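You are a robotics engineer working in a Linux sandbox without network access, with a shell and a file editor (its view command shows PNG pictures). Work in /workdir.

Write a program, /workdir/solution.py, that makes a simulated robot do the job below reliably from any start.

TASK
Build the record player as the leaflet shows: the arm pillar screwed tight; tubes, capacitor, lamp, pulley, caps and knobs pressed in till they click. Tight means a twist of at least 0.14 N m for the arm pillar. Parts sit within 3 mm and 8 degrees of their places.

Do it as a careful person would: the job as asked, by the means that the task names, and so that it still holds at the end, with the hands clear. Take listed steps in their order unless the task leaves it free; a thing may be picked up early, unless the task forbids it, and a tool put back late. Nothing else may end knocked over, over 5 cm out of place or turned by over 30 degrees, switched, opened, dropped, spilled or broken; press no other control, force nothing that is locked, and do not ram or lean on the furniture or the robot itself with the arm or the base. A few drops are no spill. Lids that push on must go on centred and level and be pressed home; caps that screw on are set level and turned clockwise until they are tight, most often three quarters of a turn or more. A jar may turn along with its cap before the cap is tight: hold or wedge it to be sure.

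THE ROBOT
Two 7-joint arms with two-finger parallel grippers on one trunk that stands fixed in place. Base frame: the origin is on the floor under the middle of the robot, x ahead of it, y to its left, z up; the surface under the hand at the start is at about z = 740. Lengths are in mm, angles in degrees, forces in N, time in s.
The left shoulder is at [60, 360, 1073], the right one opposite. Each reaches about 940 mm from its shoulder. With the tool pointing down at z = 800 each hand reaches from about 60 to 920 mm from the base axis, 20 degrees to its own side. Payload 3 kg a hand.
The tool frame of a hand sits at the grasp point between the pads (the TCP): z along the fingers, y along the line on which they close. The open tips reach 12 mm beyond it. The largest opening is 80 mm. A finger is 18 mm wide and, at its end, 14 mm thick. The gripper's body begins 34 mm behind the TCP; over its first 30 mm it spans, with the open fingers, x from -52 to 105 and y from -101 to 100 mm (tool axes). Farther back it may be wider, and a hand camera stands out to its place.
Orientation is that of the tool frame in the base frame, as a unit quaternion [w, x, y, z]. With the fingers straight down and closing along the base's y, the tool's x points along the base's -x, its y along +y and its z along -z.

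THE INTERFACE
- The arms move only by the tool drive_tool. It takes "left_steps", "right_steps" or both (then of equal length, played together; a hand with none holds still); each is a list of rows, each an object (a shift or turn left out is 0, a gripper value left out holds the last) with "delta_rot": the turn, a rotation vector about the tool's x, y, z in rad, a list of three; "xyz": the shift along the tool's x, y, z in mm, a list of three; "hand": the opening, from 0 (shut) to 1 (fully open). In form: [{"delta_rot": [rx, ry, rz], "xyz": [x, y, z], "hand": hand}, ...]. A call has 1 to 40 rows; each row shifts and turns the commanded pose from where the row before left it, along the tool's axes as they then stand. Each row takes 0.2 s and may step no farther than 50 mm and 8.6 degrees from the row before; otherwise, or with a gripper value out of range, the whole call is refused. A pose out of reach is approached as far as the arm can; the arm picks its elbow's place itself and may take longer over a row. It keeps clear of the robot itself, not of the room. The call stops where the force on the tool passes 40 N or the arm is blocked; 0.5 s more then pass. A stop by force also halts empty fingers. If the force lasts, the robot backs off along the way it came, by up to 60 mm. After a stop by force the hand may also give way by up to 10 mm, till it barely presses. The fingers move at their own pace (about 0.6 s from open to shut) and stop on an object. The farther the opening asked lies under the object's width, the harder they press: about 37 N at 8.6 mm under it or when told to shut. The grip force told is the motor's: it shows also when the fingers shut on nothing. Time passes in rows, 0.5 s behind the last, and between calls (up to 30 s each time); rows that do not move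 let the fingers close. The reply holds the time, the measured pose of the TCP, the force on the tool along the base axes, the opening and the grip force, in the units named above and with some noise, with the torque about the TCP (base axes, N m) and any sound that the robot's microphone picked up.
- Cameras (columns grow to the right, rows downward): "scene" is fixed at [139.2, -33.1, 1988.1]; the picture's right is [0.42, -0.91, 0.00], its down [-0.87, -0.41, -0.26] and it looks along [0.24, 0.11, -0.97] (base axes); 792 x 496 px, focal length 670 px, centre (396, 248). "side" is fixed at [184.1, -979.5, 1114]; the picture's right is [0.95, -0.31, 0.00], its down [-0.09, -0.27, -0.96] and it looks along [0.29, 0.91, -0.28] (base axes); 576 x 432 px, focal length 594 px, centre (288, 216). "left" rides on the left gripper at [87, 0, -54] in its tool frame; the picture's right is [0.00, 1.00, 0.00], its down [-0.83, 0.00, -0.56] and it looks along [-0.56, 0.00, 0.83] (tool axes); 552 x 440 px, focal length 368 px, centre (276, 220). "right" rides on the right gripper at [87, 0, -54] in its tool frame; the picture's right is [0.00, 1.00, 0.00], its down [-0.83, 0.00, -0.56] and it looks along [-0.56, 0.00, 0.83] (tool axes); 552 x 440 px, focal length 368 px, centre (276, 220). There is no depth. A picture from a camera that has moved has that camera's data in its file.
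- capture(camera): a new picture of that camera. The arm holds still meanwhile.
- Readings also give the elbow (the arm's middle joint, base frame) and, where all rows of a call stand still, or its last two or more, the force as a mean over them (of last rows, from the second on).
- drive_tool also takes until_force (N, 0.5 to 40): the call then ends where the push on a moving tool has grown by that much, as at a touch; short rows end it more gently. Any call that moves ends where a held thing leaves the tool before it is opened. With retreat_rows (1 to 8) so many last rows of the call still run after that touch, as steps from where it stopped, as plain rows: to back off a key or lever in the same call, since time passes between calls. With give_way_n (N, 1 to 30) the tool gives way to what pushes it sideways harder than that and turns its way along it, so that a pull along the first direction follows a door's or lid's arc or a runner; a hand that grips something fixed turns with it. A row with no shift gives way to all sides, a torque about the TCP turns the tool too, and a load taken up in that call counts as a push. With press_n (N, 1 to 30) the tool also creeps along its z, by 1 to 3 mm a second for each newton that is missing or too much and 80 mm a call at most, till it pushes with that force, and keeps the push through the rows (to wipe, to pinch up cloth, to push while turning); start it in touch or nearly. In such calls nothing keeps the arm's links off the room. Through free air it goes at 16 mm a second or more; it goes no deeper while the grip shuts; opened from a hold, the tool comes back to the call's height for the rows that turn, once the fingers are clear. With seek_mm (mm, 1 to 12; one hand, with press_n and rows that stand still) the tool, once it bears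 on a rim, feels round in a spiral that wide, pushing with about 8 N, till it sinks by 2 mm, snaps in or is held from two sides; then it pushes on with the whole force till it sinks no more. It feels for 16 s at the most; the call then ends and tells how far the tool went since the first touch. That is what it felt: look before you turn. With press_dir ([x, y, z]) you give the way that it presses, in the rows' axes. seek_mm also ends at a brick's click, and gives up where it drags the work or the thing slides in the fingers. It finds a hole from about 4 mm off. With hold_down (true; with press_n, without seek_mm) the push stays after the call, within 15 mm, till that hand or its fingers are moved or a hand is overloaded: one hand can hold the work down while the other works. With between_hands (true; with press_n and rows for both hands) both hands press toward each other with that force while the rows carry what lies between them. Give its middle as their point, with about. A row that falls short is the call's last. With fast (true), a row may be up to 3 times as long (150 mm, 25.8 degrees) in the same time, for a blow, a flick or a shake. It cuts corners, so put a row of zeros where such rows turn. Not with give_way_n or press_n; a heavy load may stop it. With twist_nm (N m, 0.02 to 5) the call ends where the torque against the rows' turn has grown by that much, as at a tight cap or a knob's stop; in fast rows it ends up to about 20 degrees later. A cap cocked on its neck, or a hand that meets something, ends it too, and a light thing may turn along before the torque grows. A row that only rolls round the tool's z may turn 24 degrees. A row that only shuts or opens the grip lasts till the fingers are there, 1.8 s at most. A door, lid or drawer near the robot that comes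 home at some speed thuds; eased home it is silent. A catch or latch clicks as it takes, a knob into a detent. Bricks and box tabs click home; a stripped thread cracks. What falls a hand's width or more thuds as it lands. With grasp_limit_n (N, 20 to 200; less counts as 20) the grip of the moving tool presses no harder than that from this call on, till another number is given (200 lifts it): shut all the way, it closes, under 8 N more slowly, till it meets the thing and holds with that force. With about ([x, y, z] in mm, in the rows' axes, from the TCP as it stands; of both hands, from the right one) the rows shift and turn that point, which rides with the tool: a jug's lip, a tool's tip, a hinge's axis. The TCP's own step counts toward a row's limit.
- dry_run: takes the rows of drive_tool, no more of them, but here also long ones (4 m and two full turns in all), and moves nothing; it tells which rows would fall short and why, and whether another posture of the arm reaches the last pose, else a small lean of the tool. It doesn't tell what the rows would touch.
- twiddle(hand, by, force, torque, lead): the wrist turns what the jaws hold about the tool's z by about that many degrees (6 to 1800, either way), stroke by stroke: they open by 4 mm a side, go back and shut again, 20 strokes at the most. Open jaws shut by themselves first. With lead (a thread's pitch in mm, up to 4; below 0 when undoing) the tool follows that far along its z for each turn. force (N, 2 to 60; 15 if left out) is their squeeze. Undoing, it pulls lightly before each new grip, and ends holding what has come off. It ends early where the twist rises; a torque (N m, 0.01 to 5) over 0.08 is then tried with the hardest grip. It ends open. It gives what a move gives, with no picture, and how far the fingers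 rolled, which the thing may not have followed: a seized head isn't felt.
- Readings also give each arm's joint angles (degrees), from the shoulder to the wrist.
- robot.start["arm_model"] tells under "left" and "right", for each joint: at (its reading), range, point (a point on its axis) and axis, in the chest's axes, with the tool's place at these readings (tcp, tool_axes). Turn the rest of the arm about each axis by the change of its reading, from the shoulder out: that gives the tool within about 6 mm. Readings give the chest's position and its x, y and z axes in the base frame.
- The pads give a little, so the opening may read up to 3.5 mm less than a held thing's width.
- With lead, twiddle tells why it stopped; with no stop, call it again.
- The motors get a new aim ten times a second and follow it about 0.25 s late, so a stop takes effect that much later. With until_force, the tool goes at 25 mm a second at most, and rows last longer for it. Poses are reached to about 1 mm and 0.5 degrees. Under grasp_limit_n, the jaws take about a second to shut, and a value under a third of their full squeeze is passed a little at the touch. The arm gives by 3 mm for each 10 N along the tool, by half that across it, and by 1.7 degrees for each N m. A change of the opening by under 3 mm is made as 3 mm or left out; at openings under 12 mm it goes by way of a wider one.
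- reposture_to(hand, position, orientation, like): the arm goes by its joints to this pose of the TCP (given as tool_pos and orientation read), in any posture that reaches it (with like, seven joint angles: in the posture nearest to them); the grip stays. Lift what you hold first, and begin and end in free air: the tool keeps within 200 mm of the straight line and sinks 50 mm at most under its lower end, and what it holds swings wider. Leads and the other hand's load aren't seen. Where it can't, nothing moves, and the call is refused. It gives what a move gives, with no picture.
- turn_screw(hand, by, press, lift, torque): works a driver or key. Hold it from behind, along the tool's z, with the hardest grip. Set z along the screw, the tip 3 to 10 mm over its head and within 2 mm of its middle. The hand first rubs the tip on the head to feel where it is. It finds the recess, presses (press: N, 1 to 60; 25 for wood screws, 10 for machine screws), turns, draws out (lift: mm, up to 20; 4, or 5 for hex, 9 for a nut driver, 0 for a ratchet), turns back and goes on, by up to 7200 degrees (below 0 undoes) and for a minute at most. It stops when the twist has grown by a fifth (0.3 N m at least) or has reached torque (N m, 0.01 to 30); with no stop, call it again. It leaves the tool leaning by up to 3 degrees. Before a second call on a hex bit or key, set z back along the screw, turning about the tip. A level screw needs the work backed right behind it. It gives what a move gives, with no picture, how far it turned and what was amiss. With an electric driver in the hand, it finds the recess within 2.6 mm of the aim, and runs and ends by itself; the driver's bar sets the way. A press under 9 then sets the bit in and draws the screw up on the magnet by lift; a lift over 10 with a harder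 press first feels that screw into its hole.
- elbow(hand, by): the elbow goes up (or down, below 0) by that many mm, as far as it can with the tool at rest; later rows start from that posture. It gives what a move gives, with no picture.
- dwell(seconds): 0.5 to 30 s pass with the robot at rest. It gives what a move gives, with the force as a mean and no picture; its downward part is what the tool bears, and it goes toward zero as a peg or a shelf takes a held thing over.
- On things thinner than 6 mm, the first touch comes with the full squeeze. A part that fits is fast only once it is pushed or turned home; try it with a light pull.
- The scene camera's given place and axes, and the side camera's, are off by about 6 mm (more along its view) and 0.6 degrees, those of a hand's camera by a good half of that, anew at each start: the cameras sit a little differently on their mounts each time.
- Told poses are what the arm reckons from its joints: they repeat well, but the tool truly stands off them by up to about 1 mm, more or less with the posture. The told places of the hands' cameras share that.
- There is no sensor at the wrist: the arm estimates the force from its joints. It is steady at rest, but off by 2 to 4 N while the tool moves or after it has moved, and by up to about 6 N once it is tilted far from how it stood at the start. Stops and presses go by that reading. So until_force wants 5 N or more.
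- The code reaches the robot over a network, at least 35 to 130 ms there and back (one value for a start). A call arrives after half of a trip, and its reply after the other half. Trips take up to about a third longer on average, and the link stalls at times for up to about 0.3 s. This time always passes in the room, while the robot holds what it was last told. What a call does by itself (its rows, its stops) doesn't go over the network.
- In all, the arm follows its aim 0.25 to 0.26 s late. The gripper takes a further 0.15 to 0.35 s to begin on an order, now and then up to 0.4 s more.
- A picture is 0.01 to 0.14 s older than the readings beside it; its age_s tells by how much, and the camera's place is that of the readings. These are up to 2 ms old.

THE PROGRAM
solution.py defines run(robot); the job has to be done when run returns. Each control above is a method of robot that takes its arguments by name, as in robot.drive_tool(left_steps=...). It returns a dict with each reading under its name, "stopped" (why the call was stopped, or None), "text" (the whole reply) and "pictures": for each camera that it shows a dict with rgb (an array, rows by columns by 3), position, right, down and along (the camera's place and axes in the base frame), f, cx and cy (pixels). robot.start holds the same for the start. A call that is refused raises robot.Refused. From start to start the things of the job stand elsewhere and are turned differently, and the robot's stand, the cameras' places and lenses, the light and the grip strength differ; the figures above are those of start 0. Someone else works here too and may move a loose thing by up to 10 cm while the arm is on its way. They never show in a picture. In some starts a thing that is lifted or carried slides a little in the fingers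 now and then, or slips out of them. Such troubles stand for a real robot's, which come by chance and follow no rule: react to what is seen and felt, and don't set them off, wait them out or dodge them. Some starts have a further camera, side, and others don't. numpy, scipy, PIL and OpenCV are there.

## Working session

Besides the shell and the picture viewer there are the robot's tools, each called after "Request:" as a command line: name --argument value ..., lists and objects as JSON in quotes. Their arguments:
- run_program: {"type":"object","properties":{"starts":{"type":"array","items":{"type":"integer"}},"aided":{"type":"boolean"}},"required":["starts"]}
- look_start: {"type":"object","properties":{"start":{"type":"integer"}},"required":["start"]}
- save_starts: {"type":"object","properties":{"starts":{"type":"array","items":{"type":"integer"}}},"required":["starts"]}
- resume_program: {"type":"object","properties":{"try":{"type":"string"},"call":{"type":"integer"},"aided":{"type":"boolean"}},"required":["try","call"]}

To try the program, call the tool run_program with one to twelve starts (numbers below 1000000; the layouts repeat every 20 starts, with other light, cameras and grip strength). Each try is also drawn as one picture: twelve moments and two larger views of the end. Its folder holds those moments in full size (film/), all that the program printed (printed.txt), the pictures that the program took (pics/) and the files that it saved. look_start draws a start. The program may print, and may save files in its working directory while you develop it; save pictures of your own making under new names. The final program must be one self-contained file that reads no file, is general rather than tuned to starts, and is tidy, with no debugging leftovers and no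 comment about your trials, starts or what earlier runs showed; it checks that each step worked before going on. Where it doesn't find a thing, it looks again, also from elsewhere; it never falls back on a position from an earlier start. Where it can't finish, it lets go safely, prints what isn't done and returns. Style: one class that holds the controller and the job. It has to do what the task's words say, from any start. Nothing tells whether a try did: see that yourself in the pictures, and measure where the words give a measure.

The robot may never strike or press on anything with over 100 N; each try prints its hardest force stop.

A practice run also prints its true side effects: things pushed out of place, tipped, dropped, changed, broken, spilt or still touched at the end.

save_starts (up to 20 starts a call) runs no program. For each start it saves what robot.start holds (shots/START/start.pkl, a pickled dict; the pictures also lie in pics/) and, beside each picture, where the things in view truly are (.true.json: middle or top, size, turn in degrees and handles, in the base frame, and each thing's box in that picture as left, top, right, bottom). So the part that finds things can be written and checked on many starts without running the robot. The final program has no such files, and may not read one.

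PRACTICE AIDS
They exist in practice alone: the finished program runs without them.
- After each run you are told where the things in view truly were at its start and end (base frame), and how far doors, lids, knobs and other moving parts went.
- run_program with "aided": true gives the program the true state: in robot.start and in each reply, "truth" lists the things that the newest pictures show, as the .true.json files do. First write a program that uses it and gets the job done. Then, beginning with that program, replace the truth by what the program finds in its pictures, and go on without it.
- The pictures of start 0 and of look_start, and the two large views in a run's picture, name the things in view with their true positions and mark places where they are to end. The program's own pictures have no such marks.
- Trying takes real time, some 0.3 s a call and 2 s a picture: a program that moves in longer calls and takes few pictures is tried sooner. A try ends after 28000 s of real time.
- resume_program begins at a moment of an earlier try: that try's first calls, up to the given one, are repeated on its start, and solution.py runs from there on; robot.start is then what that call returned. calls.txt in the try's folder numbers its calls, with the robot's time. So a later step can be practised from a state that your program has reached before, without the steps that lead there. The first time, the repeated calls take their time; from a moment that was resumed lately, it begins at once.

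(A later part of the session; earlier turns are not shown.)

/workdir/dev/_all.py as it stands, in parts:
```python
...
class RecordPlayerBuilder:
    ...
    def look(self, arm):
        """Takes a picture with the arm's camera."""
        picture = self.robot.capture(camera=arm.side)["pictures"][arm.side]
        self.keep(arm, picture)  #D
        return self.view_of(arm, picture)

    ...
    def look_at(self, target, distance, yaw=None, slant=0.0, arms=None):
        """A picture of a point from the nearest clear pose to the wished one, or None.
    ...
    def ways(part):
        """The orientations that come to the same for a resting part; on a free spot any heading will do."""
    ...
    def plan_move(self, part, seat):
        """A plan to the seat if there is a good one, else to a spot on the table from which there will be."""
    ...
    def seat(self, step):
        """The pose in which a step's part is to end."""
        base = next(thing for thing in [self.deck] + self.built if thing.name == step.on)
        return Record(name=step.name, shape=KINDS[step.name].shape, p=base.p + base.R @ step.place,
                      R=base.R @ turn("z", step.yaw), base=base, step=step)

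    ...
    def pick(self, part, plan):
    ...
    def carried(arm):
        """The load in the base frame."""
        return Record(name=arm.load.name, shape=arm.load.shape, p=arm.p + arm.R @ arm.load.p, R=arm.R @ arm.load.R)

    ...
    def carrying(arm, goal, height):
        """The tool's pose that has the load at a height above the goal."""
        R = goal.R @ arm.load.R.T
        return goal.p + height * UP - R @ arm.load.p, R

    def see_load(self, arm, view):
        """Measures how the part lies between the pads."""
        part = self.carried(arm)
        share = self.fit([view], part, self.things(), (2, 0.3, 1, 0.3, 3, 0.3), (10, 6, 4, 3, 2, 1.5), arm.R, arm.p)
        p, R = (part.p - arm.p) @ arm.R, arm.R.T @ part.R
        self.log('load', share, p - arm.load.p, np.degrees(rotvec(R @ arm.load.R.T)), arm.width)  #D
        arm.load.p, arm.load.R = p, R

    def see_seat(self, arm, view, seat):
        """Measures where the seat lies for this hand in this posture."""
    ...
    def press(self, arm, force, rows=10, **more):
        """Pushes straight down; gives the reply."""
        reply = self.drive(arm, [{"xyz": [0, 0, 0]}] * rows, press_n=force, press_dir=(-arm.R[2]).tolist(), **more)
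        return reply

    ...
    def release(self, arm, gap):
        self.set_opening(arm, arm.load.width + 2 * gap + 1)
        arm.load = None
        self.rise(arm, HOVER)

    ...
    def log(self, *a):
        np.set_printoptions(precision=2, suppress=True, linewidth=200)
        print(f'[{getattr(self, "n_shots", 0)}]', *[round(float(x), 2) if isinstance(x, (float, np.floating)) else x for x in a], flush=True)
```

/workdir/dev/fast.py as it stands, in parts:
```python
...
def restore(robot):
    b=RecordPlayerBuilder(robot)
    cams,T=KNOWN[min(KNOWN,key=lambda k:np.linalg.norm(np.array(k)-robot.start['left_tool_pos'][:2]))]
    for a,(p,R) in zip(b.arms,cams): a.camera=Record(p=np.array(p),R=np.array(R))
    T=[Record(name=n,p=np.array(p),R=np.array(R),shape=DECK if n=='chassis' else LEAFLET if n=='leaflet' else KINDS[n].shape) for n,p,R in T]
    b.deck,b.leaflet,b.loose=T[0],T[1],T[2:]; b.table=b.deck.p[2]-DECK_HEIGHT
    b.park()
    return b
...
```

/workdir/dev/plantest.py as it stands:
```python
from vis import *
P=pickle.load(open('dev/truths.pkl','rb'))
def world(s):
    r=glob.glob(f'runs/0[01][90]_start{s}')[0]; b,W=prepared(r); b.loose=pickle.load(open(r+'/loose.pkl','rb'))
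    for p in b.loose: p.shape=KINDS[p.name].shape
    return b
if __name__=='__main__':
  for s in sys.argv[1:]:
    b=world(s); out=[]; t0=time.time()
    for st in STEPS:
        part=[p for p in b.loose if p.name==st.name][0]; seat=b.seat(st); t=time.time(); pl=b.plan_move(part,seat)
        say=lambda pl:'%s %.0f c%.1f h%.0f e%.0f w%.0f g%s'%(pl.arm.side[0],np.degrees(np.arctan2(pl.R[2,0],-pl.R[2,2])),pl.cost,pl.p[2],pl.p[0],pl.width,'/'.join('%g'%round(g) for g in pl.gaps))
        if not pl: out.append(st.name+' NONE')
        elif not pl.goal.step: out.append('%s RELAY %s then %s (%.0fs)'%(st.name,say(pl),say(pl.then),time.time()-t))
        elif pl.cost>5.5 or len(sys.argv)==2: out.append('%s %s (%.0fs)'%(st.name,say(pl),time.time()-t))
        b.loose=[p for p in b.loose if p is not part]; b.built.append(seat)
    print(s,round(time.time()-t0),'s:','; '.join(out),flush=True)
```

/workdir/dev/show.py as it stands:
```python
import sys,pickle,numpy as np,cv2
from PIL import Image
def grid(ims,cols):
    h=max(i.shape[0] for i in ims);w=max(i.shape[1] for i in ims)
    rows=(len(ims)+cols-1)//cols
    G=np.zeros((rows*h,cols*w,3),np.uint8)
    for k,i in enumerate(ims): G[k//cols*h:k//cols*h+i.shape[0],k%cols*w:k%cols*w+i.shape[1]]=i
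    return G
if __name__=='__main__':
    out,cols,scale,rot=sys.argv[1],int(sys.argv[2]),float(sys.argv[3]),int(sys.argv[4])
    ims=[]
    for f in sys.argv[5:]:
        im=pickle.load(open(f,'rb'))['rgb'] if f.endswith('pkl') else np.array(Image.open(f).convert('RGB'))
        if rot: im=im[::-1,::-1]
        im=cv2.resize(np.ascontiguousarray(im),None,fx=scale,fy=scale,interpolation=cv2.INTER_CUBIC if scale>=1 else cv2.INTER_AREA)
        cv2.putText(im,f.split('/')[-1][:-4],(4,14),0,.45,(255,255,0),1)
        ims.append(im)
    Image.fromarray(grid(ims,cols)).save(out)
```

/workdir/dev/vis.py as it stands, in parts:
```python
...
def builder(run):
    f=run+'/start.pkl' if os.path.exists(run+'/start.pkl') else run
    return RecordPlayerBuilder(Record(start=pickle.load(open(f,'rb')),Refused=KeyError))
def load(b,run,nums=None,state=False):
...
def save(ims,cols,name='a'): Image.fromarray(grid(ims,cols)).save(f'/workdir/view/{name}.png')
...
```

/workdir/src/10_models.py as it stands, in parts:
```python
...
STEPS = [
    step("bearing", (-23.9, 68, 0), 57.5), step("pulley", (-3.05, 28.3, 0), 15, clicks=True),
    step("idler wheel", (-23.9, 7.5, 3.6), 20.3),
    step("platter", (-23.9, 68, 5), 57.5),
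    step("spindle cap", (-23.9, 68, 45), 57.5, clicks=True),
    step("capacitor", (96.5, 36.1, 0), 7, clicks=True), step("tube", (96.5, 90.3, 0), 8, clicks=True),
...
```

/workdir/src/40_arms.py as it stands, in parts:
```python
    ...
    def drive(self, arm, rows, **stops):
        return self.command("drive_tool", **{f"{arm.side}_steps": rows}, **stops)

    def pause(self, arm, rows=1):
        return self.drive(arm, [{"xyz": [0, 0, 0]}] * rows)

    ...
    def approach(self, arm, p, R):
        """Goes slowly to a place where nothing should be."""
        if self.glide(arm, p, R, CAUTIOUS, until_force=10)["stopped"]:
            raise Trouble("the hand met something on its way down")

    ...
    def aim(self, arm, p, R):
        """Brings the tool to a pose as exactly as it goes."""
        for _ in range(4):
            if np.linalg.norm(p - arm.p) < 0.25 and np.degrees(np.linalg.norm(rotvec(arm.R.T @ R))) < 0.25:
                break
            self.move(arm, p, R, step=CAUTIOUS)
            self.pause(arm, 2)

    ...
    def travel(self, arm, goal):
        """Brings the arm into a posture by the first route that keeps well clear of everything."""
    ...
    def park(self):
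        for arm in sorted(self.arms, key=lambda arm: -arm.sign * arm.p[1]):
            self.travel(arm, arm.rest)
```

```bash
cd /workdir; cat runs/013_start7/printed.txt | cut -c1-400 | head -70; ls runs/013_start7 runs/013_start7/*/ | head -80; cat dev/hooks.py dev/fast.py dev/e7.py dev/vis.py dev/build.py
```

```text
[0] PLAN bearing left 3.31 pitch 40.0 [ 2.5  0.  19. ] 22 [8.0, 8.0] seat
[1] recheck bearing 0.56 [ 0.02 -0.32  0.  ] 0.0
[2] recheck bearing 0.42 [-0.17 -0.61  0.  ] 0.0
[2] at grasp 0.0 [-0.04  0.48 -0.47]
[2] grip 20.4 22 34.3 [-2.5 -0.3  2.5]
[3] load 0.64 [-0.24  0.03 -0.05] [ 0.   -0.66  0.  ] 20.4
[3] seat 0.99 [ 0.7  -0.37 -0.1 ]
[3] met True [ 0.45 -0.89 51.71] [-1.3 -1.4 -2.2] []
[3] press 12 [ 0.81 -1.28 51.12] [-3.4 -0.7  9.3] []
[4] PLAN pulley right 1.73 pitch 20.0 [ 2.5  0.  16. ] 15.8 [8.0, 6.0] seat
[5] recheck pulley 0.75 [-0.85  0.62  0.  ] -0.0
[6] recheck pulley 0.64 [-0.11 -0.21  0.  ] -0.0
[6] at grasp 0.0 [ 0.25 -0.41 -0.26]
[6] grip 15.0 15.8 33.5 [-1.2 -0.1  2.3]
[7] load 0.95 [-0.63 -0.05  0.43] [ 0.02 -2.2   0.01] 14.8
[7] seat 0.56 [ 0.08 -0.13  0.13]
[7] met True [-0.15  0.56  1.04] [-0.1 -0.4  2.9] []
[7] press 12 [0.38 0.79 0.83] [-0.9 -1.  11.7] []
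[7] press 28 [ 0.25  0.46 -0.66] [-7.8 -7.3 27. ] ['heard: snap']
[8] PLAN idler wheel right 2.6 pitch 5.0 [ 0.  0. 14.] 41.2 [8.0, 8.0] seat
[9] recheck idler wheel 0.84 [-0.67  0.75  0.  ] -0.0
[10] recheck idler wheel 0.87 [-0.02  0.22  0.  ] 0.0
[10] at grasp 0.0 [-0.14 -0.03  0.25]
[10] grip 40.0 41.2 33.9 [ 0.7 -1.   1.8]
[11] load 0.88 [-0.61 -0.1   0.11] [ 0.06 -0.71  0.01] 40.0
[11] seat 0.83 [ 0.23 -0.    0.08]
[11] met True [0.24 0.38 0.45] [-0.5  3.9  1.1] []
[11] press 12 [0.39 0.4  0.25] [-4.3  0.2 13.2] []
[12] PLAN platter left 1.12 pitch 10.0 [ 0.  0. 33.] 37.8 [8.0, 8.0] seat
[13] recheck platter 0.44 [0.55 0.12 0.  ] 0.0
[14] recheck platter 0.35 [-0.06  0.38  0.  ] -0.0
[14] at grasp 0.0 [-0.5   0.43 -0.12]
[14] grip 37.0 37.8 33.9 [-1.7  1.   2.9]
[15] load 0.92 [ 1.22  0.03 -2.  ] [ 0.   -0.39  0.  ] 36.7
[15] seat 1.0 [ 0.56 -0.42  0.19]
[15] met True [ 0.19  0.44 53.31] [-1.2  1.3 -1.4] []
[15] seek [-1.76 -1.8  50.51] [ 1.9 -0.6  3.7] ['the left tool went since the first touch: [-1.9, -2.2, -2.9]']
[15] press 12 [-1.8  -1.82 50.51] [1.7 0.1 8.1] []
[16] PLAN spindle cap left 1.98 pitch 20.0 [ 0.  0. 16.] 32.2 [8.0, 8.0] seat
[17] recheck spindle cap 0.82 [0.12 0.13 0.  ] -0.0
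[18] recheck spindle cap 0.78 [-0.1   0.09  0.  ] 0.0
[18] at grasp 0.0 [0.41 0.69 0.11]
[18] grip 31.1 32.2 33.9 [-2.4  0.5  1.6]
Traceback (most recent call last):
  File "solution.py", line 1474, in run
    b.install(st)
    ~~~~~~~~~^^^^
  File "solution.py", line 1435, in install
    self.insert(plan, seat)
    ~~~~~~~~~~~^^^^^^^^^^^^
  File "solution.py", line 1334, in insert
    self.approach(arm, *self.carrying(arm, seat, step.lead + 10))
    ~~~~~~~~~~~~~^^^^^^^^^^^^^^^^^^^^^^^^^^^^^^^^^^^^^^^^^^^^^^^^
  File "solution.py", line 861, in approach
    raise Trouble("the hand met something on its way down")
<run_path>.Trouble: the hand met something on its way down
runs/013_start7:
calls.txt
film
film.png
pics
printed.txt
shot_001_recheck_pick.pkl
shot_002_recheck_pick.pkl
shot_003_insert_install.pkl
shot_004_insert_install.pkl
shot_005_recheck_pick.pkl
shot_006_recheck_pick.pkl
shot_007_insert_install.pkl
shot_008_insert_install.pkl
shot_009_recheck_pick.pkl
shot_010_recheck_pick.pkl
shot_011_insert_install.pkl
shot_012_insert_install.pkl
shot_013_recheck_pick.pkl
shot_014_recheck_pick.pkl
shot_015_insert_install.pkl
shot_016_insert_install.pkl
shot_017_recheck_pick.pkl
shot_018_recheck_pick.pkl
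solution.py
start.pkl

runs/013_start7/film/:
00_0s.png
01_30s.png
02_47s.png
03_70s.png
04_90s.png
05_108s.png
06_129s.png
07_154s.png
08_183s.png
09_230s.png
10_286s.png
11_334s.png

runs/013_start7/pics/:
000_left.json
000_left.png
000_right.json
000_right.png
000_scene.json
000_scene.png
000_side.json
000_side.png
007_left.json
007_left.png
011_left.json
011_left.png
035_left.json
035_left.png
050_left.json
050_left.png
063_right.json
063_right.png
067_right.json
067_right.png
094_right.json
094_right.png
110_right.json
110_right.png
120_right.json
120_right.png
123_right.json
123_right.png
146_right.json
146_right.png
161_right.json
161_right.png
170_left.json
170_left.png
174_left.json
174_left.png
196_left.json
196_left.png

    def keep(self, arm, picture, tag=''):
        import pickle, inspect
        self.n_shots = getattr(self, 'n_shots', 0) + 1
        names = [f.function for f in inspect.stack()[2:6]]
        tag = tag or '_'.join([n for n in names if n not in ('look_from', 'look', '<listcomp>')][:2])
        pack = lambda t: t and dict(name=t.name, p=t.p.copy(), R=t.R.copy())
        d = dict(picture, cam=arm.side, width=arm.width, camera=dict(vars(arm.camera)), tool=(arm.p, arm.R), q=arm.q, table=self.table,
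                 load=pack(arm.load), things=[pack(t) for t in self.things()], tag=tag)
        pickle.dump(d, open(f'shot_{self.n_shots:03d}_{tag}.pkl', 'wb'))
        if self.n_shots == 1:
            pickle.dump({k: v for k, v in self.robot.start.items()}, open('start.pkl', 'wb'))

    def log(self, *a):
        np.set_printoptions(precision=2, suppress=True, linewidth=200)
        print(f'[{getattr(self, "n_shots", 0)}]', *[round(float(x), 2) if isinstance(x, (float, np.floating)) else x for x in a], flush=True)
"""fast.py BODY.py STARTS...: writes solution.py that restores the survey's results instead of surveying"""
from plantest import *
import base64,zlib
D={}
for s in sys.argv[2:]:
    b=world(s); pack=lambda t:(t.name,t.p.tolist(),t.R.tolist())
    D[tuple(np.round(b.robot.start['left_tool_pos'],-0)[:2].tolist())]=([(a.camera.p.tolist(),a.camera.R.tolist()) for a in b.arms],[pack(t) for t in b.things()])
open('/tmp/exp.py','w').write('KNOWN=%r\n'%D+'''
def restore(robot):
    b=RecordPlayerBuilder(robot)
    cams,T=KNOWN[min(KNOWN,key=lambda k:np.linalg.norm(np.array(k)-robot.start['left_tool_pos'][:2]))]
    for a,(p,R) in zip(b.arms,cams): a.camera=Record(p=np.array(p),R=np.array(R))
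    T=[Record(name=n,p=np.array(p),R=np.array(R),shape=DECK if n=='chassis' else LEAFLET if n=='leaflet' else KINDS[n].shape) for n,p,R in T]
    b.deck,b.leaflet,b.loose=T[0],T[1],T[2:]; b.table=b.deck.p[2]-DECK_HEIGHT
    b.park()
    return b
'''+open(sys.argv[1]).read())
os.system('python /workdir/dev/build.py /tmp/exp.py')
def run(robot):
    b=restore(robot)
    for st in STEPS[:5]:
        b.install(st)
    b.look_at(b.deck.p+[-24,68,20],250,0,34); b.look_at(b.deck.p+[-24,68,20],250,90,34)
    b.park()
import sys,glob,pickle,time,os
os.environ['OMP_NUM_THREADS']='1'; os.environ['OPENBLAS_NUM_THREADS']='1'
sys.path.insert(0,'/workdir/dev')
from PIL import Image
from show import grid
import build
_s=build.source(); exec(compile(_s,'/workdir/dev/_all.py','exec')); open('/workdir/dev/_all.py','w').write(_s) if os.environ.get('ALL','1')=='1' else 0
np.set_printoptions(precision=2,suppress=True,linewidth=170)
TN={'output transformer':'transformer','platter bearing':'bearing','motor pulley':'pulley','amplifier tube':'tube','pilot lamp':'lamp'}
def shape_of(n): return DECK if n=='chassis' else LEAFLET if n=='leaflet' else KINDS[n].shape
def unpack(t): return t and Record(name=t['name'],p=t['p'].copy(),R=t['R'].copy(),shape=shape_of(t['name']))
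def builder(run):
    f=run+'/start.pkl' if os.path.exists(run+'/start.pkl') else run
    return RecordPlayerBuilder(Record(start=pickle.load(open(f,'rb')),Refused=KeyError))
def load(b,run,nums=None,state=False):
    out=[]
    for f in sorted(glob.glob(run+'/shot_*.pkl')):
        n=int(os.path.basename(f).split('_')[1])
        if nums is not None and n not in nums: continue
        d=pickle.load(open(f,'rb')); arm=b.arms[d['cam']=='right']; arm.width=d['width']; arm.p,arm.R=d['tool']; arm.q=d['q']
        if state:
            arm.camera=Record(**d['camera']); b.table=d['table']; T=[unpack(t) for t in d['things']]
            b.deck=([t for t in T if t.name=='chassis']+[None])[0]; b.leaflet=([t for t in T if t.name=='leaflet']+[None])[0]
            b.loose=[t for t in T if t.name in KINDS]; arm.load=unpack(d['load'])
        w=b.view_of(arm,d); w.tag=d['tag']; w.n=n; w.d=d; out.append(w)
    return out
def draw(b,w,things,others=[],s=2,crop=None,gamma=1):
    im=cv2.resize((255*(w.rgb/255)**gamma).astype('u1'),None,fx=s,fy=s,interpolation=cv2.INTER_CUBIC)
    allp=[]
    for t in things:
        e=b.edges(w,t,[o for o in things+others+[w.fingers] if o is not t])
        if not len(e.pixels): continue
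        off,st=b.match(w,e,2); allp.append(e.pixels)
        for p,o,k in zip(e.pixels,off,st):
            cv2.circle(im,tuple(np.round(((p+.5)*s-.5)*16).astype(int)),14,(0,255,0) if abs(o)<1 and k>.08 else (255,0,0),-1,cv2.LINE_AA,4)
    if crop and allp:
        c=(np.vstack(allp).min(0)+np.vstack(allp).max(0))/2*s
        im=cv2.getRectSubPix(im,(crop,crop),(float(round(c[0])),float(round(c[1]))))
    return im
def save(ims,cols,name='a'): Image.fromarray(grid(ims,cols)).save(f'/workdir/view/{name}.png')
def adjust(b,x,prior,model,n_views,reaches=(4,3,2,2,1.5),verbose=True):
    """model(x,k)->(view,thing,others); x refined by edge matches"""
    x=np.array(x,float); x0=x.copy(); prior=np.array(prior,float)
    for reach in reaches:
        Js,rs,ws=[],[],[]
        for k in range(n_views):
            w,t,o=model(x,k); e=b.edges(w,t,o)
            if not len(e.pixels): continue
            off,st=b.match(w,e,reach)
            eye=(w.p-t.p)@t.R; lo,hi=b.bounds(t.shape); step=3*np.linalg.norm(eye-(lo+hi)/2)/w.f
            n0=len(b.outline(t.shape,eye,step)[0])
            J=np.zeros((len(off),len(x)))
            for i in np.flatnonzero(prior>0):
                for h in(1e-4,-1e-4):
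                    y=x.copy(); y[i]+=h; w2,t2,_=model(y,k)
                    if t2.shape is t.shape and (t2.p==t.p).all() and (t2.R==t.R).all() and (w2.p==w.p).all() and (w2.R==w.R).all(): break
                    L=b.outline(t2.shape,(w2.p-t2.p)@t2.R,step)[0]
                    if len(L)==n0:
                        J[:,i]=((b.project(w2,L[e.index]@t2.R.T+t2.p)-e.pixels)*e.normals).sum(1)/h; break
            Js.append(J*prior); rs.append(off); ws.append(np.clip((st-.05)/.25,0,1))
        J=np.vstack(Js); r=np.concatenate(rs); tr=np.concatenate(ws); d=np.zeros(len(x)); tot=np.where(prior>0,(x-x0)/np.maximum(prior,1e-9),0)
        for width in reach*np.array([1,.6,.4,.3,.3]):
            wt=tr/(1+((r-J@d)/width)**2)**2
            H=J.T@(J*wt[:,None])+np.eye(len(x)); d=np.linalg.solve(H,J.T@(wt*r)-tot)
        x+=d*prior
        res=r-J@d
    if verbose: print('n',len(r),'rms',np.sqrt((wt*res**2).sum()/wt.sum()),'inl',np.mean((np.abs(res)<1)&(tr>0)))
    return x,np.sqrt(np.diag(np.linalg.inv(H)))*prior

def prepared(r):
    """builder with deck, calibration and leaflet from an e5-type run, and its scan views"""
    b=builder(r); W=load(b,r,range(19,35),True); c=r+'/cal.pkl'
    if not os.path.exists(c):
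        b.log=lambda *a: None
        pickle.dump(b.find_leaflet(W+load(b,r,range(1,19))),open(c,'wb')); del b.log
    b.leaflet=pickle.load(open(c,'rb'))
    return b,W
"""build.py [final | EXPERIMENT.py]: writes solution.py"""
import sys,glob,re
def source(mode=None):
    fs=sorted(glob.glob('/workdir/src/*.py'))
    body=''.join(open(f).read() for f in fs if not f.endswith('99_run.py'))
    tail=''.join(open(f).read() for f in fs if f.endswith('99_run.py'))
    if mode=='final':
        return ''.join(l for l in (body+tail).splitlines(True) if not l.rstrip().endswith('#D'))
    return body+open('/workdir/dev/hooks.py').read()+(tail if not mode else '\n\n'+open(mode).read())
if __name__=='__main__':
    s=source(sys.argv[1] if len(sys.argv)>1 else None); compile(s,'solution.py','exec'); open('/workdir/solution.py','w').write(s); print(len(s.splitlines()),'lines')
```

```bash
cd /workdir; cat > dev/t.py <<'E'
from vis import *
r='/workdir/runs/013_start7'
b=builder(r)
ims=[]
for n in (2,3,4,13,15,16):
    w=load(b,r,[n],True)[0]
    ims.append(cv2.resize(w.rgb.astype('u1'),None,fx=1.2,fy=1.2,interpolation=cv2.INTER_CUBIC))
save(ims,3)
E
python dev/t.py; sed -n 30,60p runs/013_start7/calls.txt | cut -c1-220
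```

```text
30 51.8 s drive_tool
31 52.8 s drive_tool
32 53.6 s drive_tool
33 54.6 s drive_tool
34 55.5 s drive_tool
35 56.5 s drive_tool
36 57.4 s drive_tool
37 58.4 s drive_tool
38 60.8 s drive_tool
39 62.1 s drive_tool
40 64.7 s drive_tool
41 64.8 s capture
42 66.5 s drive_tool
43 68.3 s drive_tool
44 70.0 s drive_tool
45 74.7 s reposture_to
46 77.0 s reposture_to
47 79.7 s reposture_to
48 80.9 s reposture_to
49 83.3 s drive_tool
50 84.3 s drive_tool
51 84.5 s capture
52 89.9 s drive_tool
53 90.9 s drive_tool
54 91.0 s capture
55 92.0 s drive_tool
56 92.8 s drive_tool
57 93.9 s drive_tool
58 94.7 s drive_tool
59 95.8 s drive_tool
60 96.6 s drive_tool
```

View /workdir/view/a.png

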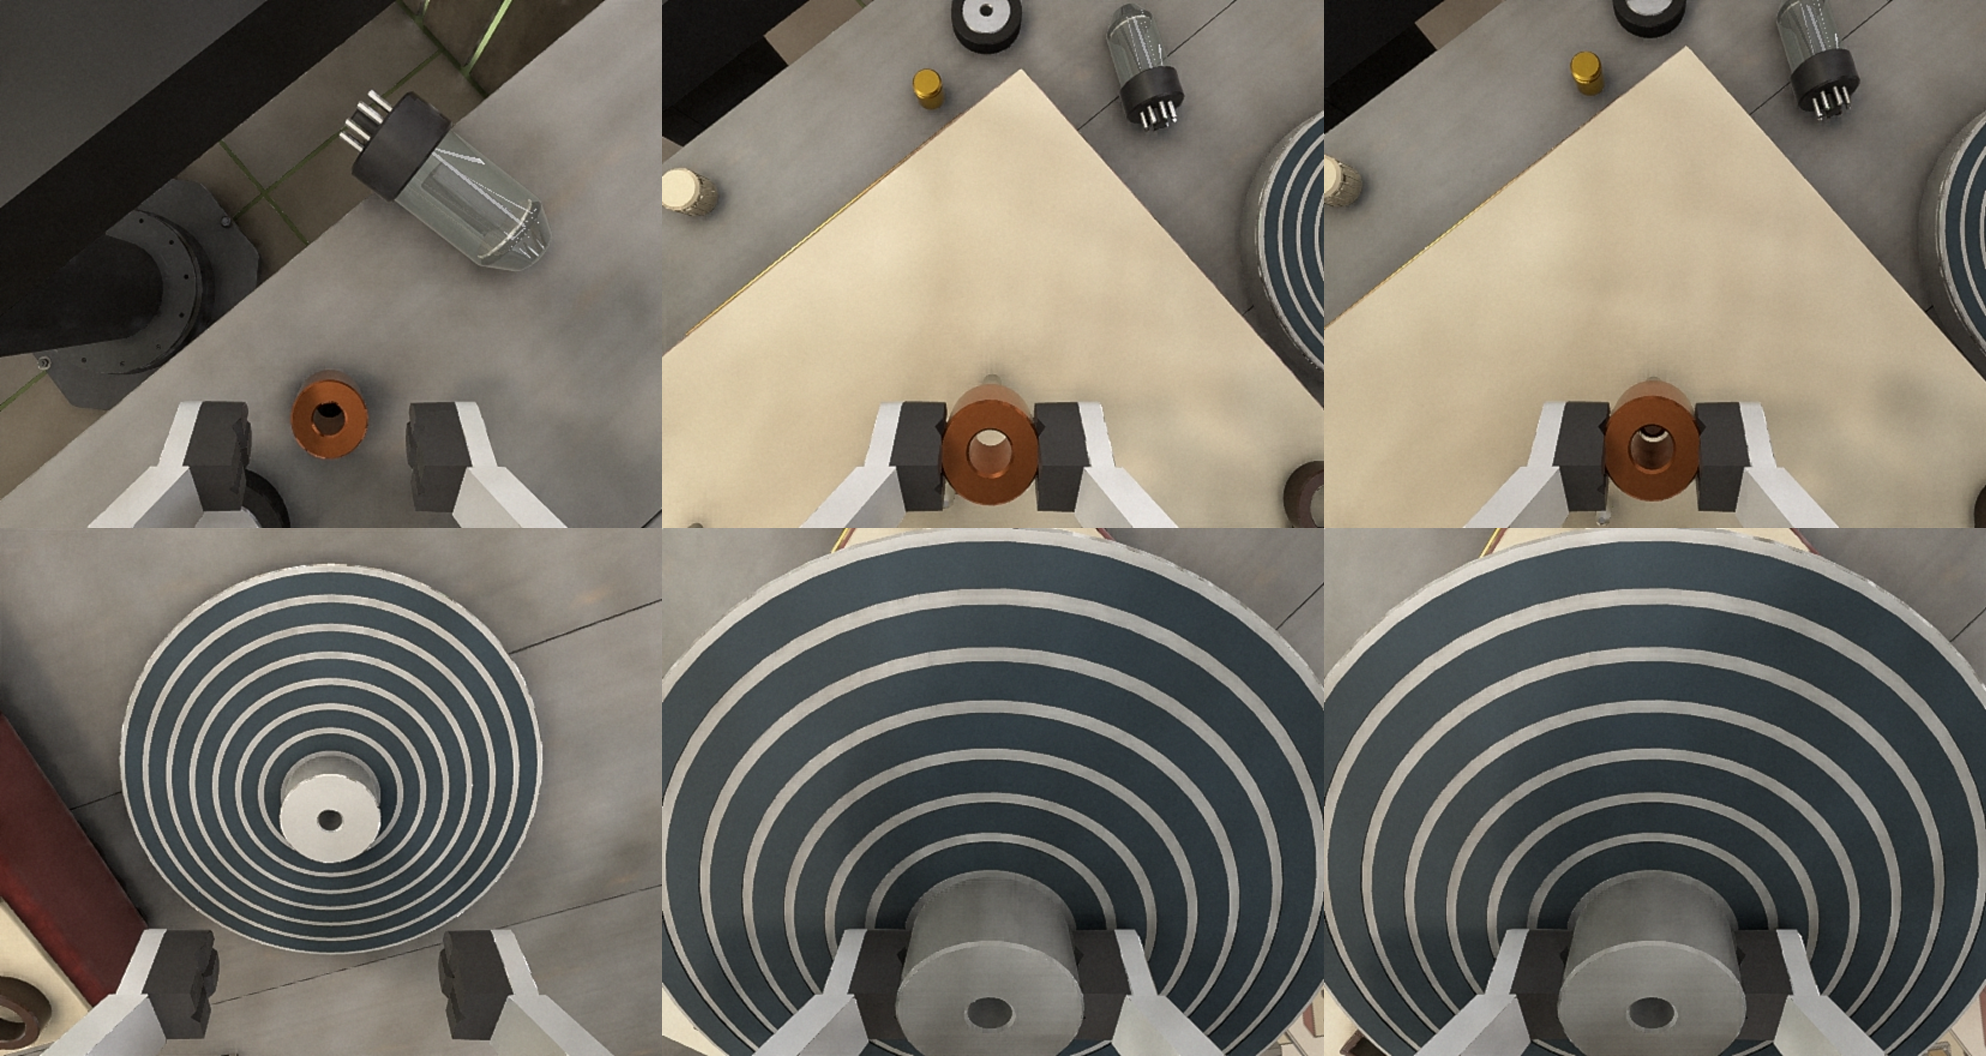

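View /workdir/runs/013_start7/film.png

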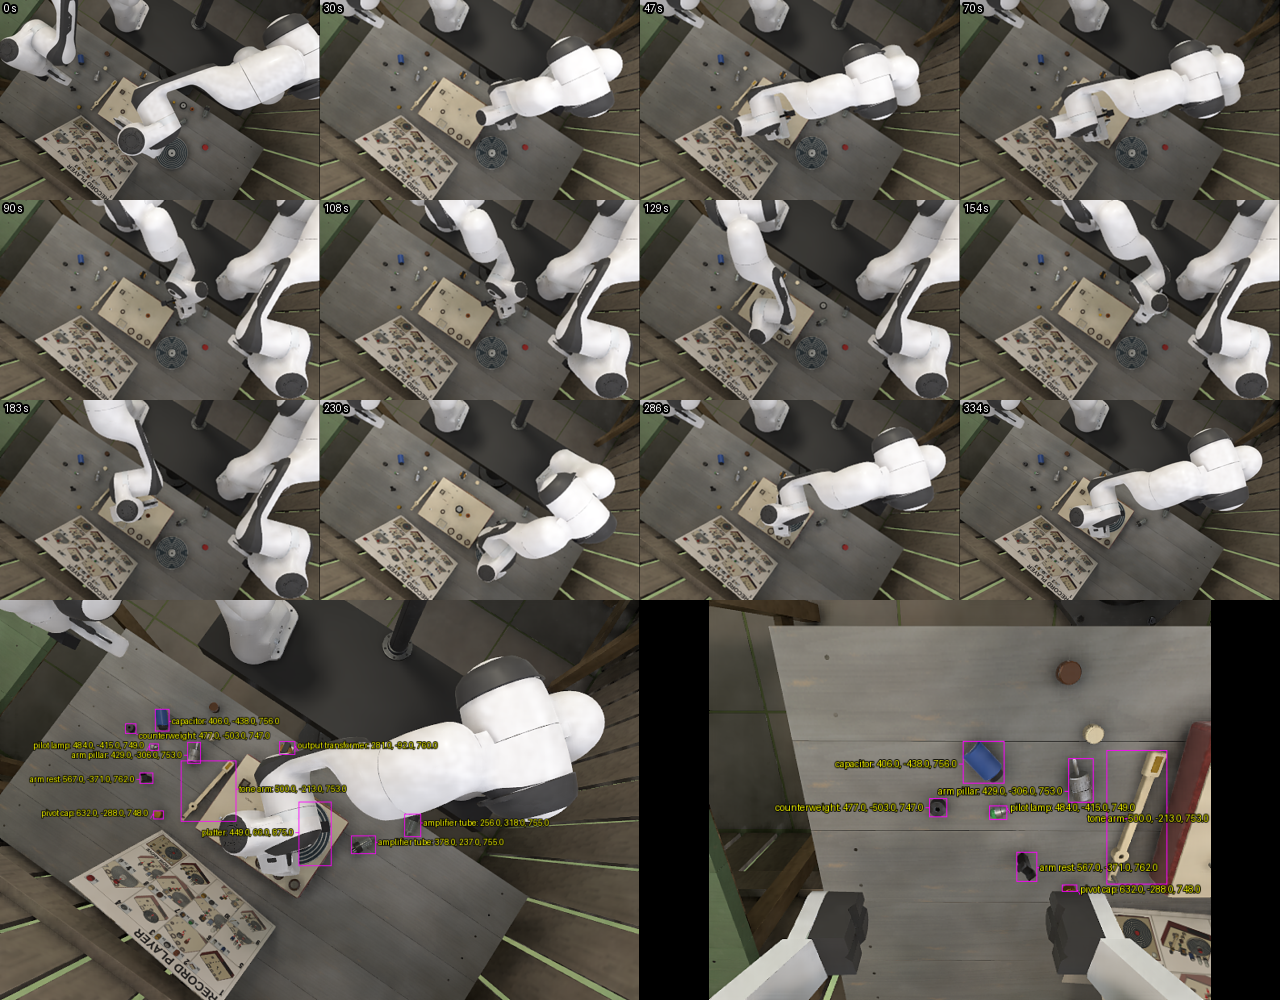

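```bash
cd /workdir; cat > dev/e8.py <<'E'
def run(robot):
    b=restore(robot)
    st=STEPS[0]; seat=b.seat(st); part=[p for p in b.loose if p.name==st.name][0]
    plan=b.plan_move(part,seat); arm=plan.arm
    b.log('pitch', np.degrees(np.arctan2(plan.R[2, 0], -plan.R[2, 2])))
    b.pick(part,plan); seat.R=plan.ways[1]
    b.travel(arm, plan.hovers[1]); b.approach(arm, *b.carrying(arm, seat, st.lead + 10)); b.pause(arm,2)
    view=b.look(arm); b.see_load(arm,view); b.see_seat(arm,view,seat)
    b.aim(arm, *b.carrying(arm, seat, st.lead + 4))
    def say(t,r): 
        c=b.carried(arm); b.log(t,c.p-seat.p,'tilt',np.degrees(c.R[:2,2]),'F',arm.force,'T',np.array(r[arm.side+'_wrist_torque']),[l for l in r['text'].splitlines() if l.startswith('heard')])
    R=arm.R
    f0=arm.force.copy()
    for k in range(30):
        r=b.drive(arm,[{'xyz':(-R[2]*0.5).tolist()}]*2+[{'xyz':[0,0,0]}]*2); say(k,r)
        if np.linalg.norm(arm.force-f0)>12: break
    for f in (12,18,24,30,30):
        r=b.press(arm,f,15); say(f'press {f}',r)
        if (b.carried(arm).p-seat.p)[2]<1: break
    b.look(arm)
    b.release(arm,4)
    b.look_at(b.deck.p+[-24,68,20],200,0,34)
    b.park()
E
python dev/fast.py dev/e8.py 7 8 10
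```

```text
1493 lines
```

Request:
run_program --starts '[7,8,10]' --aided true

```text
start 7: the program ran to its end; ended at 108 s after 65 calls; force stops 0; side effects: none; picture: runs/014_start7/film.png
truly, at the start (base frame, mm): idler wheel middle [295.0, 194.0, 745.0], turned -179.0 degrees; platter bearing middle [285.0, 245.0, 750.0], turned -25.0 degrees; platter middle [548.0, 283.0, 760.0], turned -93.0 degrees; output transformer middle [281.0, -92.0, 760.0], turned 11.0 degrees; arm rest middle [567.0, -371.0, 762.0], turned 47.0 degrees; tone arm middle [500.0, -213.0, 753.0], turned -97.0 degrees; counterweight middle [477.0, -503.0, 747.0], turned 46.0 degrees; motor pulley middle [310.0, 139.0, 749.0], turned -36.0 degrees; spindle cap middle [421.0, 422.0, 748.0], turned -50.0 degrees; amplifier tube middle [378.0, 237.0, 755.0], turned 153.0 degrees; amplifier tube middle [256.0, 318.0, 755.0], turned 12.0 degrees; capacitor middle [406.0, -438.0, 756.0], turned 43.0 degrees; pilot lamp middle [484.0, -415.0, 749.0], turned -73.0 degrees; arm pillar middle [429.0, -306.0, 753.0], turned -157.0 degrees; pivot cap middle [632.0, -288.0, 748.0], turned 148.0 degrees; control knob middle [270.0, -1.0, 749.0], turned 84.0 degrees
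truly, at the end (base frame, mm): idler wheel middle [295.0, 194.0, 745.0], turned -179.0 degrees; platter bearing middle [451.0, 68.0, 813.0], turned -25.0 degrees; platter middle [548.0, 283.0, 760.0], turned -93.0 degrees; output transformer middle [281.0, -92.0, 760.0], turned 11.0 degrees; arm rest middle [567.0, -371.0, 762.0], turned 47.0 degrees; tone arm middle [500.0, -213.0, 753.0], turned -97.0 degrees; counterweight middle [477.0, -503.0, 747.0], turned 46.0 degrees; motor pulley middle [310.0, 139.0, 749.0], turned -36.0 degrees; spindle cap middle [421.0, 422.0, 748.0], turned -50.0 degrees; amplifier tube middle [378.0, 237.0, 755.0], turned 153.0 degrees; amplifier tube middle [256.0, 318.0, 755.0], turned 12.0 degrees; capacitor middle [406.0, -438.0, 756.0], turned 43.0 degrees; pilot lamp middle [484.0, -415.0, 749.0], turned -73.0 degrees; arm pillar middle [429.0, -306.0, 753.0], turned -157.0 degrees; pivot cap middle [632.0, -288.0, 748.0], turned 148.0 degrees; control knob middle [270.0, -1.0, 749.0], turned 84.0 degrees
[0] pitch 40.0
[1] recheck bearing 0.58 [ 0.16 -0.06  0.  ] 0.0
[2] recheck bearing 0.48 [-0.23 -0.3   0.  ] 0.0
[2] at grasp 0.0 [-0.37 -0.45  0.3 ]
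[2] grip 20.6 22 34.3 [-2.4  0.3  3.3]
[3] load 0.64 [-0.26  0.09 -0.13] [-0.06 -0.74 -0.05] 20.6
[3] seat 0.98 [ 0.73 -0.35 -0.05]
[3] 0 [ 0.21  1.17 60.42] tilt [ 0.13 -0.26] F [-1.7 -0.7  0.8] T [ 0.06 -0.23  0.18] []
[3] 1 [ 0.2   1.24 59.11] tilt [ 0.17 -0.16] F [-1.9 -0.6  1.4] T [ 0.05 -0.35  0.09] []
[3] 2 [ 0.2   0.94 58.21] tilt [ 0.17 -0.16] F [-1.9 -0.3  1.8] T [-0.01 -0.24  0.11] []
[3] 3 [ 0.2   0.94 58.31] tilt [ 0.17 -0.16] F [-1.8 -0.3  1.7] T [ 0.01 -0.24  0.12] []
[3] 4 [ 0.1   1.34 56.81] tilt [ 0.17 -0.16] F [-2.4 -0.7  2.7] T [-0.07 -0.36  0.07] []
[3] 5 [ 0.4   1.34 55.61] tilt [ 0.17 -0.16] F [-1.8 -0.4  2.2] T [-0.04 -0.26 -0.01] []
[3] 6 [ 0.23  1.13 54.71] tilt [ 0.07 -0.13] F [-1.8 -0.6  2.5] T [-0.13 -0.31  0.03] []
[3] 7 [ 0.21  0.44 53.91] tilt [ 0.13 -0.15] F [-1.1 -1.4  3.7] T [-0.2  -0.3   0.02] []
[3] 8 [ 0.05  0.34 53.8 ] tilt [0.   0.13] F [-0.4 -2.4  5. ] T [-0.22 -0.32  0.02] []
[3] 9 [ 0.05  0.34 53.2 ] tilt [0.   0.13] F [-0.7 -2.7  6.4] T [-0.23 -0.22  0.05] []
[3] 10 [ 0.05  0.24 53.2 ] tilt [0.   0.13] F [-0.8 -1.7  8. ] T [-0.23 -0.21  0.06] []
[3] 11 [-0.17  0.39 51.91] tilt [ 0.07 -0.01] F [-1.7 -2.   8.3] T [-0.19 -0.33  0.04] []
[3] 12 [-0.17  0.39 51.91] tilt [ 0.07 -0.01] F [-2.4 -1.4 11.5] T [-0.17 -0.3   0.04] []
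[3] 13 [-0.07  0.39 51.51] tilt [ 0.07 -0.01] F [-2.6 -1.1 13.2] T [-0.14 -0.29  0.01] []
[3] press 12 [-0.07  0.39 51.51] tilt [ 0.07 -0.01] F [-2.1 -1.5 11.4] T [-0.14 -0.3   0.03] []
[3] press 18 [-0.26 -0.18 49.51] tilt [ 0.03 -0.11] F [-4.1 -0.3 16.3] T [-0.09 -0.2   0.03] []
[3] press 24 [ 0.06 -0.13 43.9 ] tilt [-0.02  0.06] F [-4.4  0.2 20.5] T [-0.18 -0.14 -0.08] []
[3] press 30 [ 0.04  0.02 21.61] tilt [ 0.03 -0.11] F [-4.  -1.8 22.6] T [ 0.01 -0.35 -0.15] []
[3] press 30 [ 0.11 -0.26  0.41] tilt [ 0.13 -0.15] F [-5.9  1.1 21.8] T [-0.09 -0.25  0.04] []

start 8: the program ran to its end; ended at 108 s after 67 calls; force stops 0; side effects: none; picture: runs/014_start8/film.png
truly, at the start (base frame, mm): idler wheel middle [410.0, 283.0, 745.0], turned -57.0 degrees; platter bearing middle [458.0, 514.0, 750.0], turned 75.0 degrees; platter middle [677.0, 297.0, 760.0], turned -86.0 degrees; output transformer middle [676.0, -425.0, 760.0], turned -103.0 degrees; arm rest middle [547.0, -285.0, 762.0], turned -67.0 degrees; tone arm middle [542.0, -218.0, 753.0], turned -98.0 degrees; counterweight middle [535.0, -336.0, 747.0], turned -175.0 degrees; motor pulley middle [431.0, 424.0, 749.0], turned 174.0 degrees; spindle cap middle [487.0, 314.0, 748.0], turned -167.0 degrees; amplifier tube middle [346.0, 408.0, 754.0], turned -97.0 degrees; amplifier tube middle [546.0, 320.0, 755.0], turned -94.0 degrees; capacitor middle [839.0, -424.0, 756.0], turned 109.0 degrees; pilot lamp middle [490.0, -513.0, 749.0], turned -67.0 degrees; arm pillar middle [701.0, -221.0, 753.0], turned -89.0 degrees; pivot cap middle [498.0, -445.0, 748.0], turned -174.0 degrees; control knob middle [401.0, 44.0, 749.0], turned -20.0 degrees
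truly, at the end (base frame, mm): idler wheel middle [410.0, 283.0, 745.0], turned -57.0 degrees; platter bearing middle [551.0, 68.0, 813.0], turned 26.0 degrees; platter middle [677.0, 297.0, 760.0], turned -86.0 degrees; output transformer middle [676.0, -425.0, 760.0], turned -103.0 degrees; arm rest middle [547.0, -285.0, 762.0], turned -67.0 degrees; tone arm middle [542.0, -218.0, 753.0], turned -98.0 degrees; counterweight middle [535.0, -336.0, 747.0], turned -175.0 degrees; motor pulley middle [431.0, 424.0, 749.0], turned 174.0 degrees; spindle cap middle [487.0, 314.0, 748.0], turned -167.0 degrees; amplifier tube middle [346.0, 408.0, 754.0], turned -97.0 degrees; amplifier tube middle [546.0, 320.0, 755.0], turned -94.0 degrees; capacitor middle [839.0, -424.0, 756.0], turned 109.0 degrees; pilot lamp middle [490.0, -513.0, 749.0], turned -67.0 degrees; arm pillar middle [701.0, -221.0, 753.0], turned -89.0 degrees; pivot cap middle [498.0, -445.0, 748.0], turned -174.0 degrees; control knob middle [401.0, 44.0, 749.0], turned -20.0 degrees
[0] pitch 40.0
[1] recheck bearing 0.35 [0.44 0.61 0.  ] 0.0
[2] recheck bearing 0.37 [-0.22 -0.47  0.  ] -0.0
[2] at grasp 0.0 [ 0.02 -0.13 -0.38]
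[2] grip 19.9 22 44.6 [1.8 1.6 2.5]
[3] load 0.53 [-0.55  0.09 -0.21] [-0.02 -0.66 -0.01] 19.9
[3] seat 0.97 [ 0.48  0.5  -0.09]
[3] 0 [-0.98 -0.13 61.03] tilt [-0.11  0.07] F [0.8 2.1 2.9] T [-0.3  -0.12 -0.02] []
[3] 1 [-0.98 -0.13 59.83] tilt [-0.11  0.07] F [0.4 2.2 2.7] T [-0.33 -0.12 -0.01] []
[3] 2 [-1.08 -0.03 58.63] tilt [-0.11  0.07] F [0.3 2.1 2.9] T [-0.31 -0.11  0.07] []
[3] 3 [-0.88 -0.13 57.63] tilt [-0.11  0.07] F [0.  2.4 3. ] T [-0.25 -0.21  0.08] []
[3] 4 [-1.08 -0.13 56.53] tilt [-0.11  0.07] F [0.3 2.3 2.8] T [-0.23 -0.12  0.14] []
[3] 5 [-1.18  0.07 55.43] tilt [-0.11  0.07] F [0.1 2.2 2.7] T [-0.21 -0.08  0.08] []
[3] 6 [-1.18  0.07 55.53] tilt [-0.11  0.07] F [0.3 2.3 2.6] T [-0.2  -0.06  0.09] []
[3] 7 [-1.18  0.17 53.93] tilt [-0.11  0.07] F [-0.1  2.2  2.5] T [-0.2  -0.1   0.02] []
[3] 8 [-0.68  0.16 53.43] tilt [-0.1   0.11] F [1.6 2.6 4. ] T [-0.22 -0.1   0.06] []
[3] 9 [-0.65  0.15 53.42] tilt [-0.2   0.15] F [2.8 2.  5.1] T [-0.26 -0.11  0.07] []
[3] 10 [-0.55  0.15 53.22] tilt [-0.2   0.15] F [2.4 2.3 7.2] T [-0.22 -0.11  0.06] []
[3] 11 [-0.55  0.05 53.02] tilt [-0.2   0.15] F [1.6 3.  9.8] T [-0.21 -0.08  0.06] []
[3] 12 [-0.35 -0.25 52.12] tilt [-0.2   0.15] F [ 1.2  2.9 11.1] T [-0.22 -0.08  0.1 ] []
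[3] 13 [-0.38 -0.24 51.83] tilt [-0.1   0.11] F [ 0.5  3.4 12.7] T [-0.2  -0.11  0.12] []
[3] 14 [-0.35 -0.25 51.32] tilt [-0.2   0.15] F [ 0.7  3.2 13.6] T [-0.2  -0.1   0.08] []
[3] 15 [-0.28 -0.34 51.03] tilt [-0.1   0.11] F [ 0.2  3.4 14.7] T [-0.2  -0.13  0.06] []
[3] 16 [-0.08 -0.54 50.43] tilt [-0.1   0.11] F [ 0.2  3.5 15.7] T [-0.14 -0.04  0.08] []
[3] press 12 [-0.12 -0.46 50.42] tilt [-0.3   0.18] F [ 3.4  1.7 11.5] T [-0.18 -0.05  0.07] []
[3] press 18 [-0.14 -0.31 49.22] tilt [-0.25  0.01] F [ 2.   3.1 16.6] T [-0.16 -0.01  0.08] []
[3] press 24 [ 0.06 -0.41 42.52] tilt [-0.25  0.01] F [ 0.2  4.6 21.8] T [-0.16 -0.01  0.03] []
[3] press 30 [ 0.06 -0.41 15.82] tilt [-0.25  0.01] F [ 0.8  4.5 20.6] T [-0.14 -0.1   0.12] []
[3] press 30 [ 0.08 -0.26 -0.08] tilt [-0.3   0.18] F [-2.4  7.3 29.6] T [-0.17  0.12  0.16] []

start 10: the program ran to its end; ended at 110 s after 70 calls; force stops 0; side effects: none; picture: runs/014_start10/film.png
truly, at the start (base frame, mm): idler wheel middle [549.0, 189.0, 745.0], turned -90.0 degrees; platter bearing middle [477.0, 111.0, 750.0], turned -156.0 degrees; platter middle [748.0, 372.0, 760.0], turned -74.0 degrees; output transformer middle [841.0, -409.0, 760.0], turned -79.0 degrees; arm rest middle [734.0, -454.0, 762.0], turned 31.0 degrees; tone arm middle [773.0, -326.0, 753.0], turned 98.0 degrees; counterweight middle [729.0, -249.0, 747.0], turned 5.0 degrees; motor pulley middle [547.0, 441.0, 749.0], turned -121.0 degrees; spindle cap middle [854.0, 137.0, 748.0], turned -111.0 degrees; amplifier tube middle [475.0, 36.0, 755.0], turned 92.0 degrees; amplifier tube middle [545.0, 352.0, 755.0], turned 57.0 degrees; capacitor middle [503.0, -453.0, 756.0], turned 143.0 degrees; pilot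 lamp middle [859.0, -80.0, 749.0], turned 49.0 degrees; arm pillar middle [492.0, -165.0, 753.0], turned 51.0 degrees; pivot cap middle [809.0, -249.0, 748.0], turned 175.0 degrees; control knob middle [713.0, -532.0, 749.0], turned -119.0 degrees
truly, at the end (base frame, mm): idler wheel middle [549.0, 189.0, 745.0], turned -90.0 degrees; platter bearing middle [651.0, 18.0, 813.0], turned -141.0 degrees; platter middle [748.0, 372.0, 760.0], turned -74.0 degrees; output transformer middle [841.0, -409.0, 760.0], turned -79.0 degrees; arm rest middle [734.0, -454.0, 762.0], turned 31.0 degrees; tone arm middle [773.0, -326.0, 753.0], turned 98.0 degrees; counterweight middle [729.0, -249.0, 747.0], turned 5.0 degrees; motor pulley middle [547.0, 441.0, 749.0], turned -121.0 degrees; spindle cap middle [854.0, 137.0, 748.0], turned -111.0 degrees; amplifier tube middle [445.0, -94.0, 755.0], turned -174.0 degrees; amplifier tube middle [545.0, 352.0, 755.0], turned 57.0 degrees; capacitor middle [503.0, -453.0, 756.0], turned 143.0 degrees; pilot lamp middle [859.0, -80.0, 749.0], turned 49.0 degrees; arm pillar middle [492.0, -165.0, 753.0], turned 51.0 degrees; pivot cap middle [809.0, -249.0, 748.0], turned 175.0 degrees; control knob middle [713.0, -532.0, 749.0], turned -119.0 degrees
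[0] pitch 40.0
[1] recheck bearing 0.5 [0.05 0.91 0.  ] -0.0
[2] recheck bearing 0.41 [-0.26 -0.34  0.  ] 0.0
[2] at grasp 0.0 [-0.2   0.02 -0.52]
[2] grip 20.7 22 27.9 [-2.2  0.1 -1. ]
[3] load 0.6 [-0.92  0.07  0.07] [-0.02 -0.7  -0.01] 20.9
[3] seat 0.92 [ 0.06  0.31 -0.1 ]
[3] 0 [-0.42 -0.36 60.09] tilt [-0.19  0.23] F [-1.   0.5 -1.2] T [-0.04 -0.35  0.19] []
[3] 1 [-0.22 -0.36 58.89] tilt [-0.19  0.23] F [-1.4  1.2 -1.7] T [-0.08 -0.4   0.19] []
[3] 2 [-0.22 -0.36 58.99] tilt [-0.19  0.23] F [-1.4  1.1 -1.6] T [-0.06 -0.4   0.18] []
[3] 3 [-0.22 -0.46 57.59] tilt [-0.19  0.23] F [-1.7  0.7 -1.5] T [ 0.04 -0.4   0.26] []
[3] 4 [-0.42 -0.46 56.29] tilt [-0.19  0.23] F [-1.2  0.7 -1.4] T [ 0.   -0.27  0.2 ] []
[3] 5 [-0.22 -0.56 55.29] tilt [-0.19  0.23] F [-0.8  0.3 -2. ] T [-0.05 -0.24  0.18] []
[3] 6 [-0.12 -0.46 54.09] tilt [-0.19  0.23] F [-1.1 -0.2 -1.9] T [-0.01 -0.24  0.24] []
[3] 7 [-0.12 -0.46 54.09] tilt [-0.19  0.23] F [-1.1 -0.3 -1.9] T [-0.01 -0.24  0.25] []
[3] 8 [-0.12 -0.46 53.09] tilt [-0.19  0.23] F [-1.   0.3 -2. ] T [-0.06 -0.19  0.19] []
[3] 9 [-0.02 -0.16 52.69] tilt [-0.19  0.23] F [-0.9  0.4  0.2] T [-0.09 -0.22  0.21] []
[3] 10 [-0.01 -0.21 52.7 ] tilt [-0.24  0.4 ] F [-2.1 -1.   3.3] T [-0.12 -0.2   0.22] []
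[3] 11 [ 0.03 -0.15 52.39] tilt [-0.33  0.2 ] F [-2.5  0.1  4.7] T [-0.1  -0.18  0.23] []
[3] 12 [ 0.23 -0.05 51.89] tilt [-0.33  0.2 ] F [-3.1  0.5  6. ] T [-0.13 -0.23  0.29] []
[3] 13 [ 0.13  0.15 51.99] tilt [-0.33  0.2 ] F [-3.7  0.1  6.7] T [-0.15 -0.21  0.29] []
[3] 14 [ 0.33  0.15 51.39] tilt [-0.33  0.2 ] F [-4.1 -0.6  7.8] T [-0.08 -0.27  0.28] []
[3] 15 [ 0.58  0.24 50.49] tilt [-0.19  0.23] F [-2.3  0.2  8.2] T [-0.1  -0.37  0.24] []
[3] 16 [ 0.58  0.24 50.49] tilt [-0.19  0.23] F [-2.8 -0.3 10. ] T [-0.12 -0.36  0.26] []
[3] 17 [ 0.48  0.34 49.99] tilt [-0.19  0.23] F [-3.  -0.7 11.5] T [-0.07 -0.31  0.26] []
[3] press 12 [ 0.48  0.34 49.99] tilt [-0.19  0.23] F [-3.  -0.7 11.5] T [-0.09 -0.32  0.24] []
[3] press 18 [ 0.23  0.75 47.09] tilt [-0.33  0.2 ] F [-3.8 -0.4 16.6] T [-0.03 -0.31  0.15] []
[3] press 24 [ 0.21  0.43 26.1 ] tilt [-0.27  0.29] F [-5.6 -0.9 17.4] T [-0.03 -0.41  0.34] []
[3] press 30 [ 0.48  0.62 -3.1 ] tilt [-0.23  0.29] F [-9.4 -3.5 29.8] T [-0.04 -0.1   0.17] []
```

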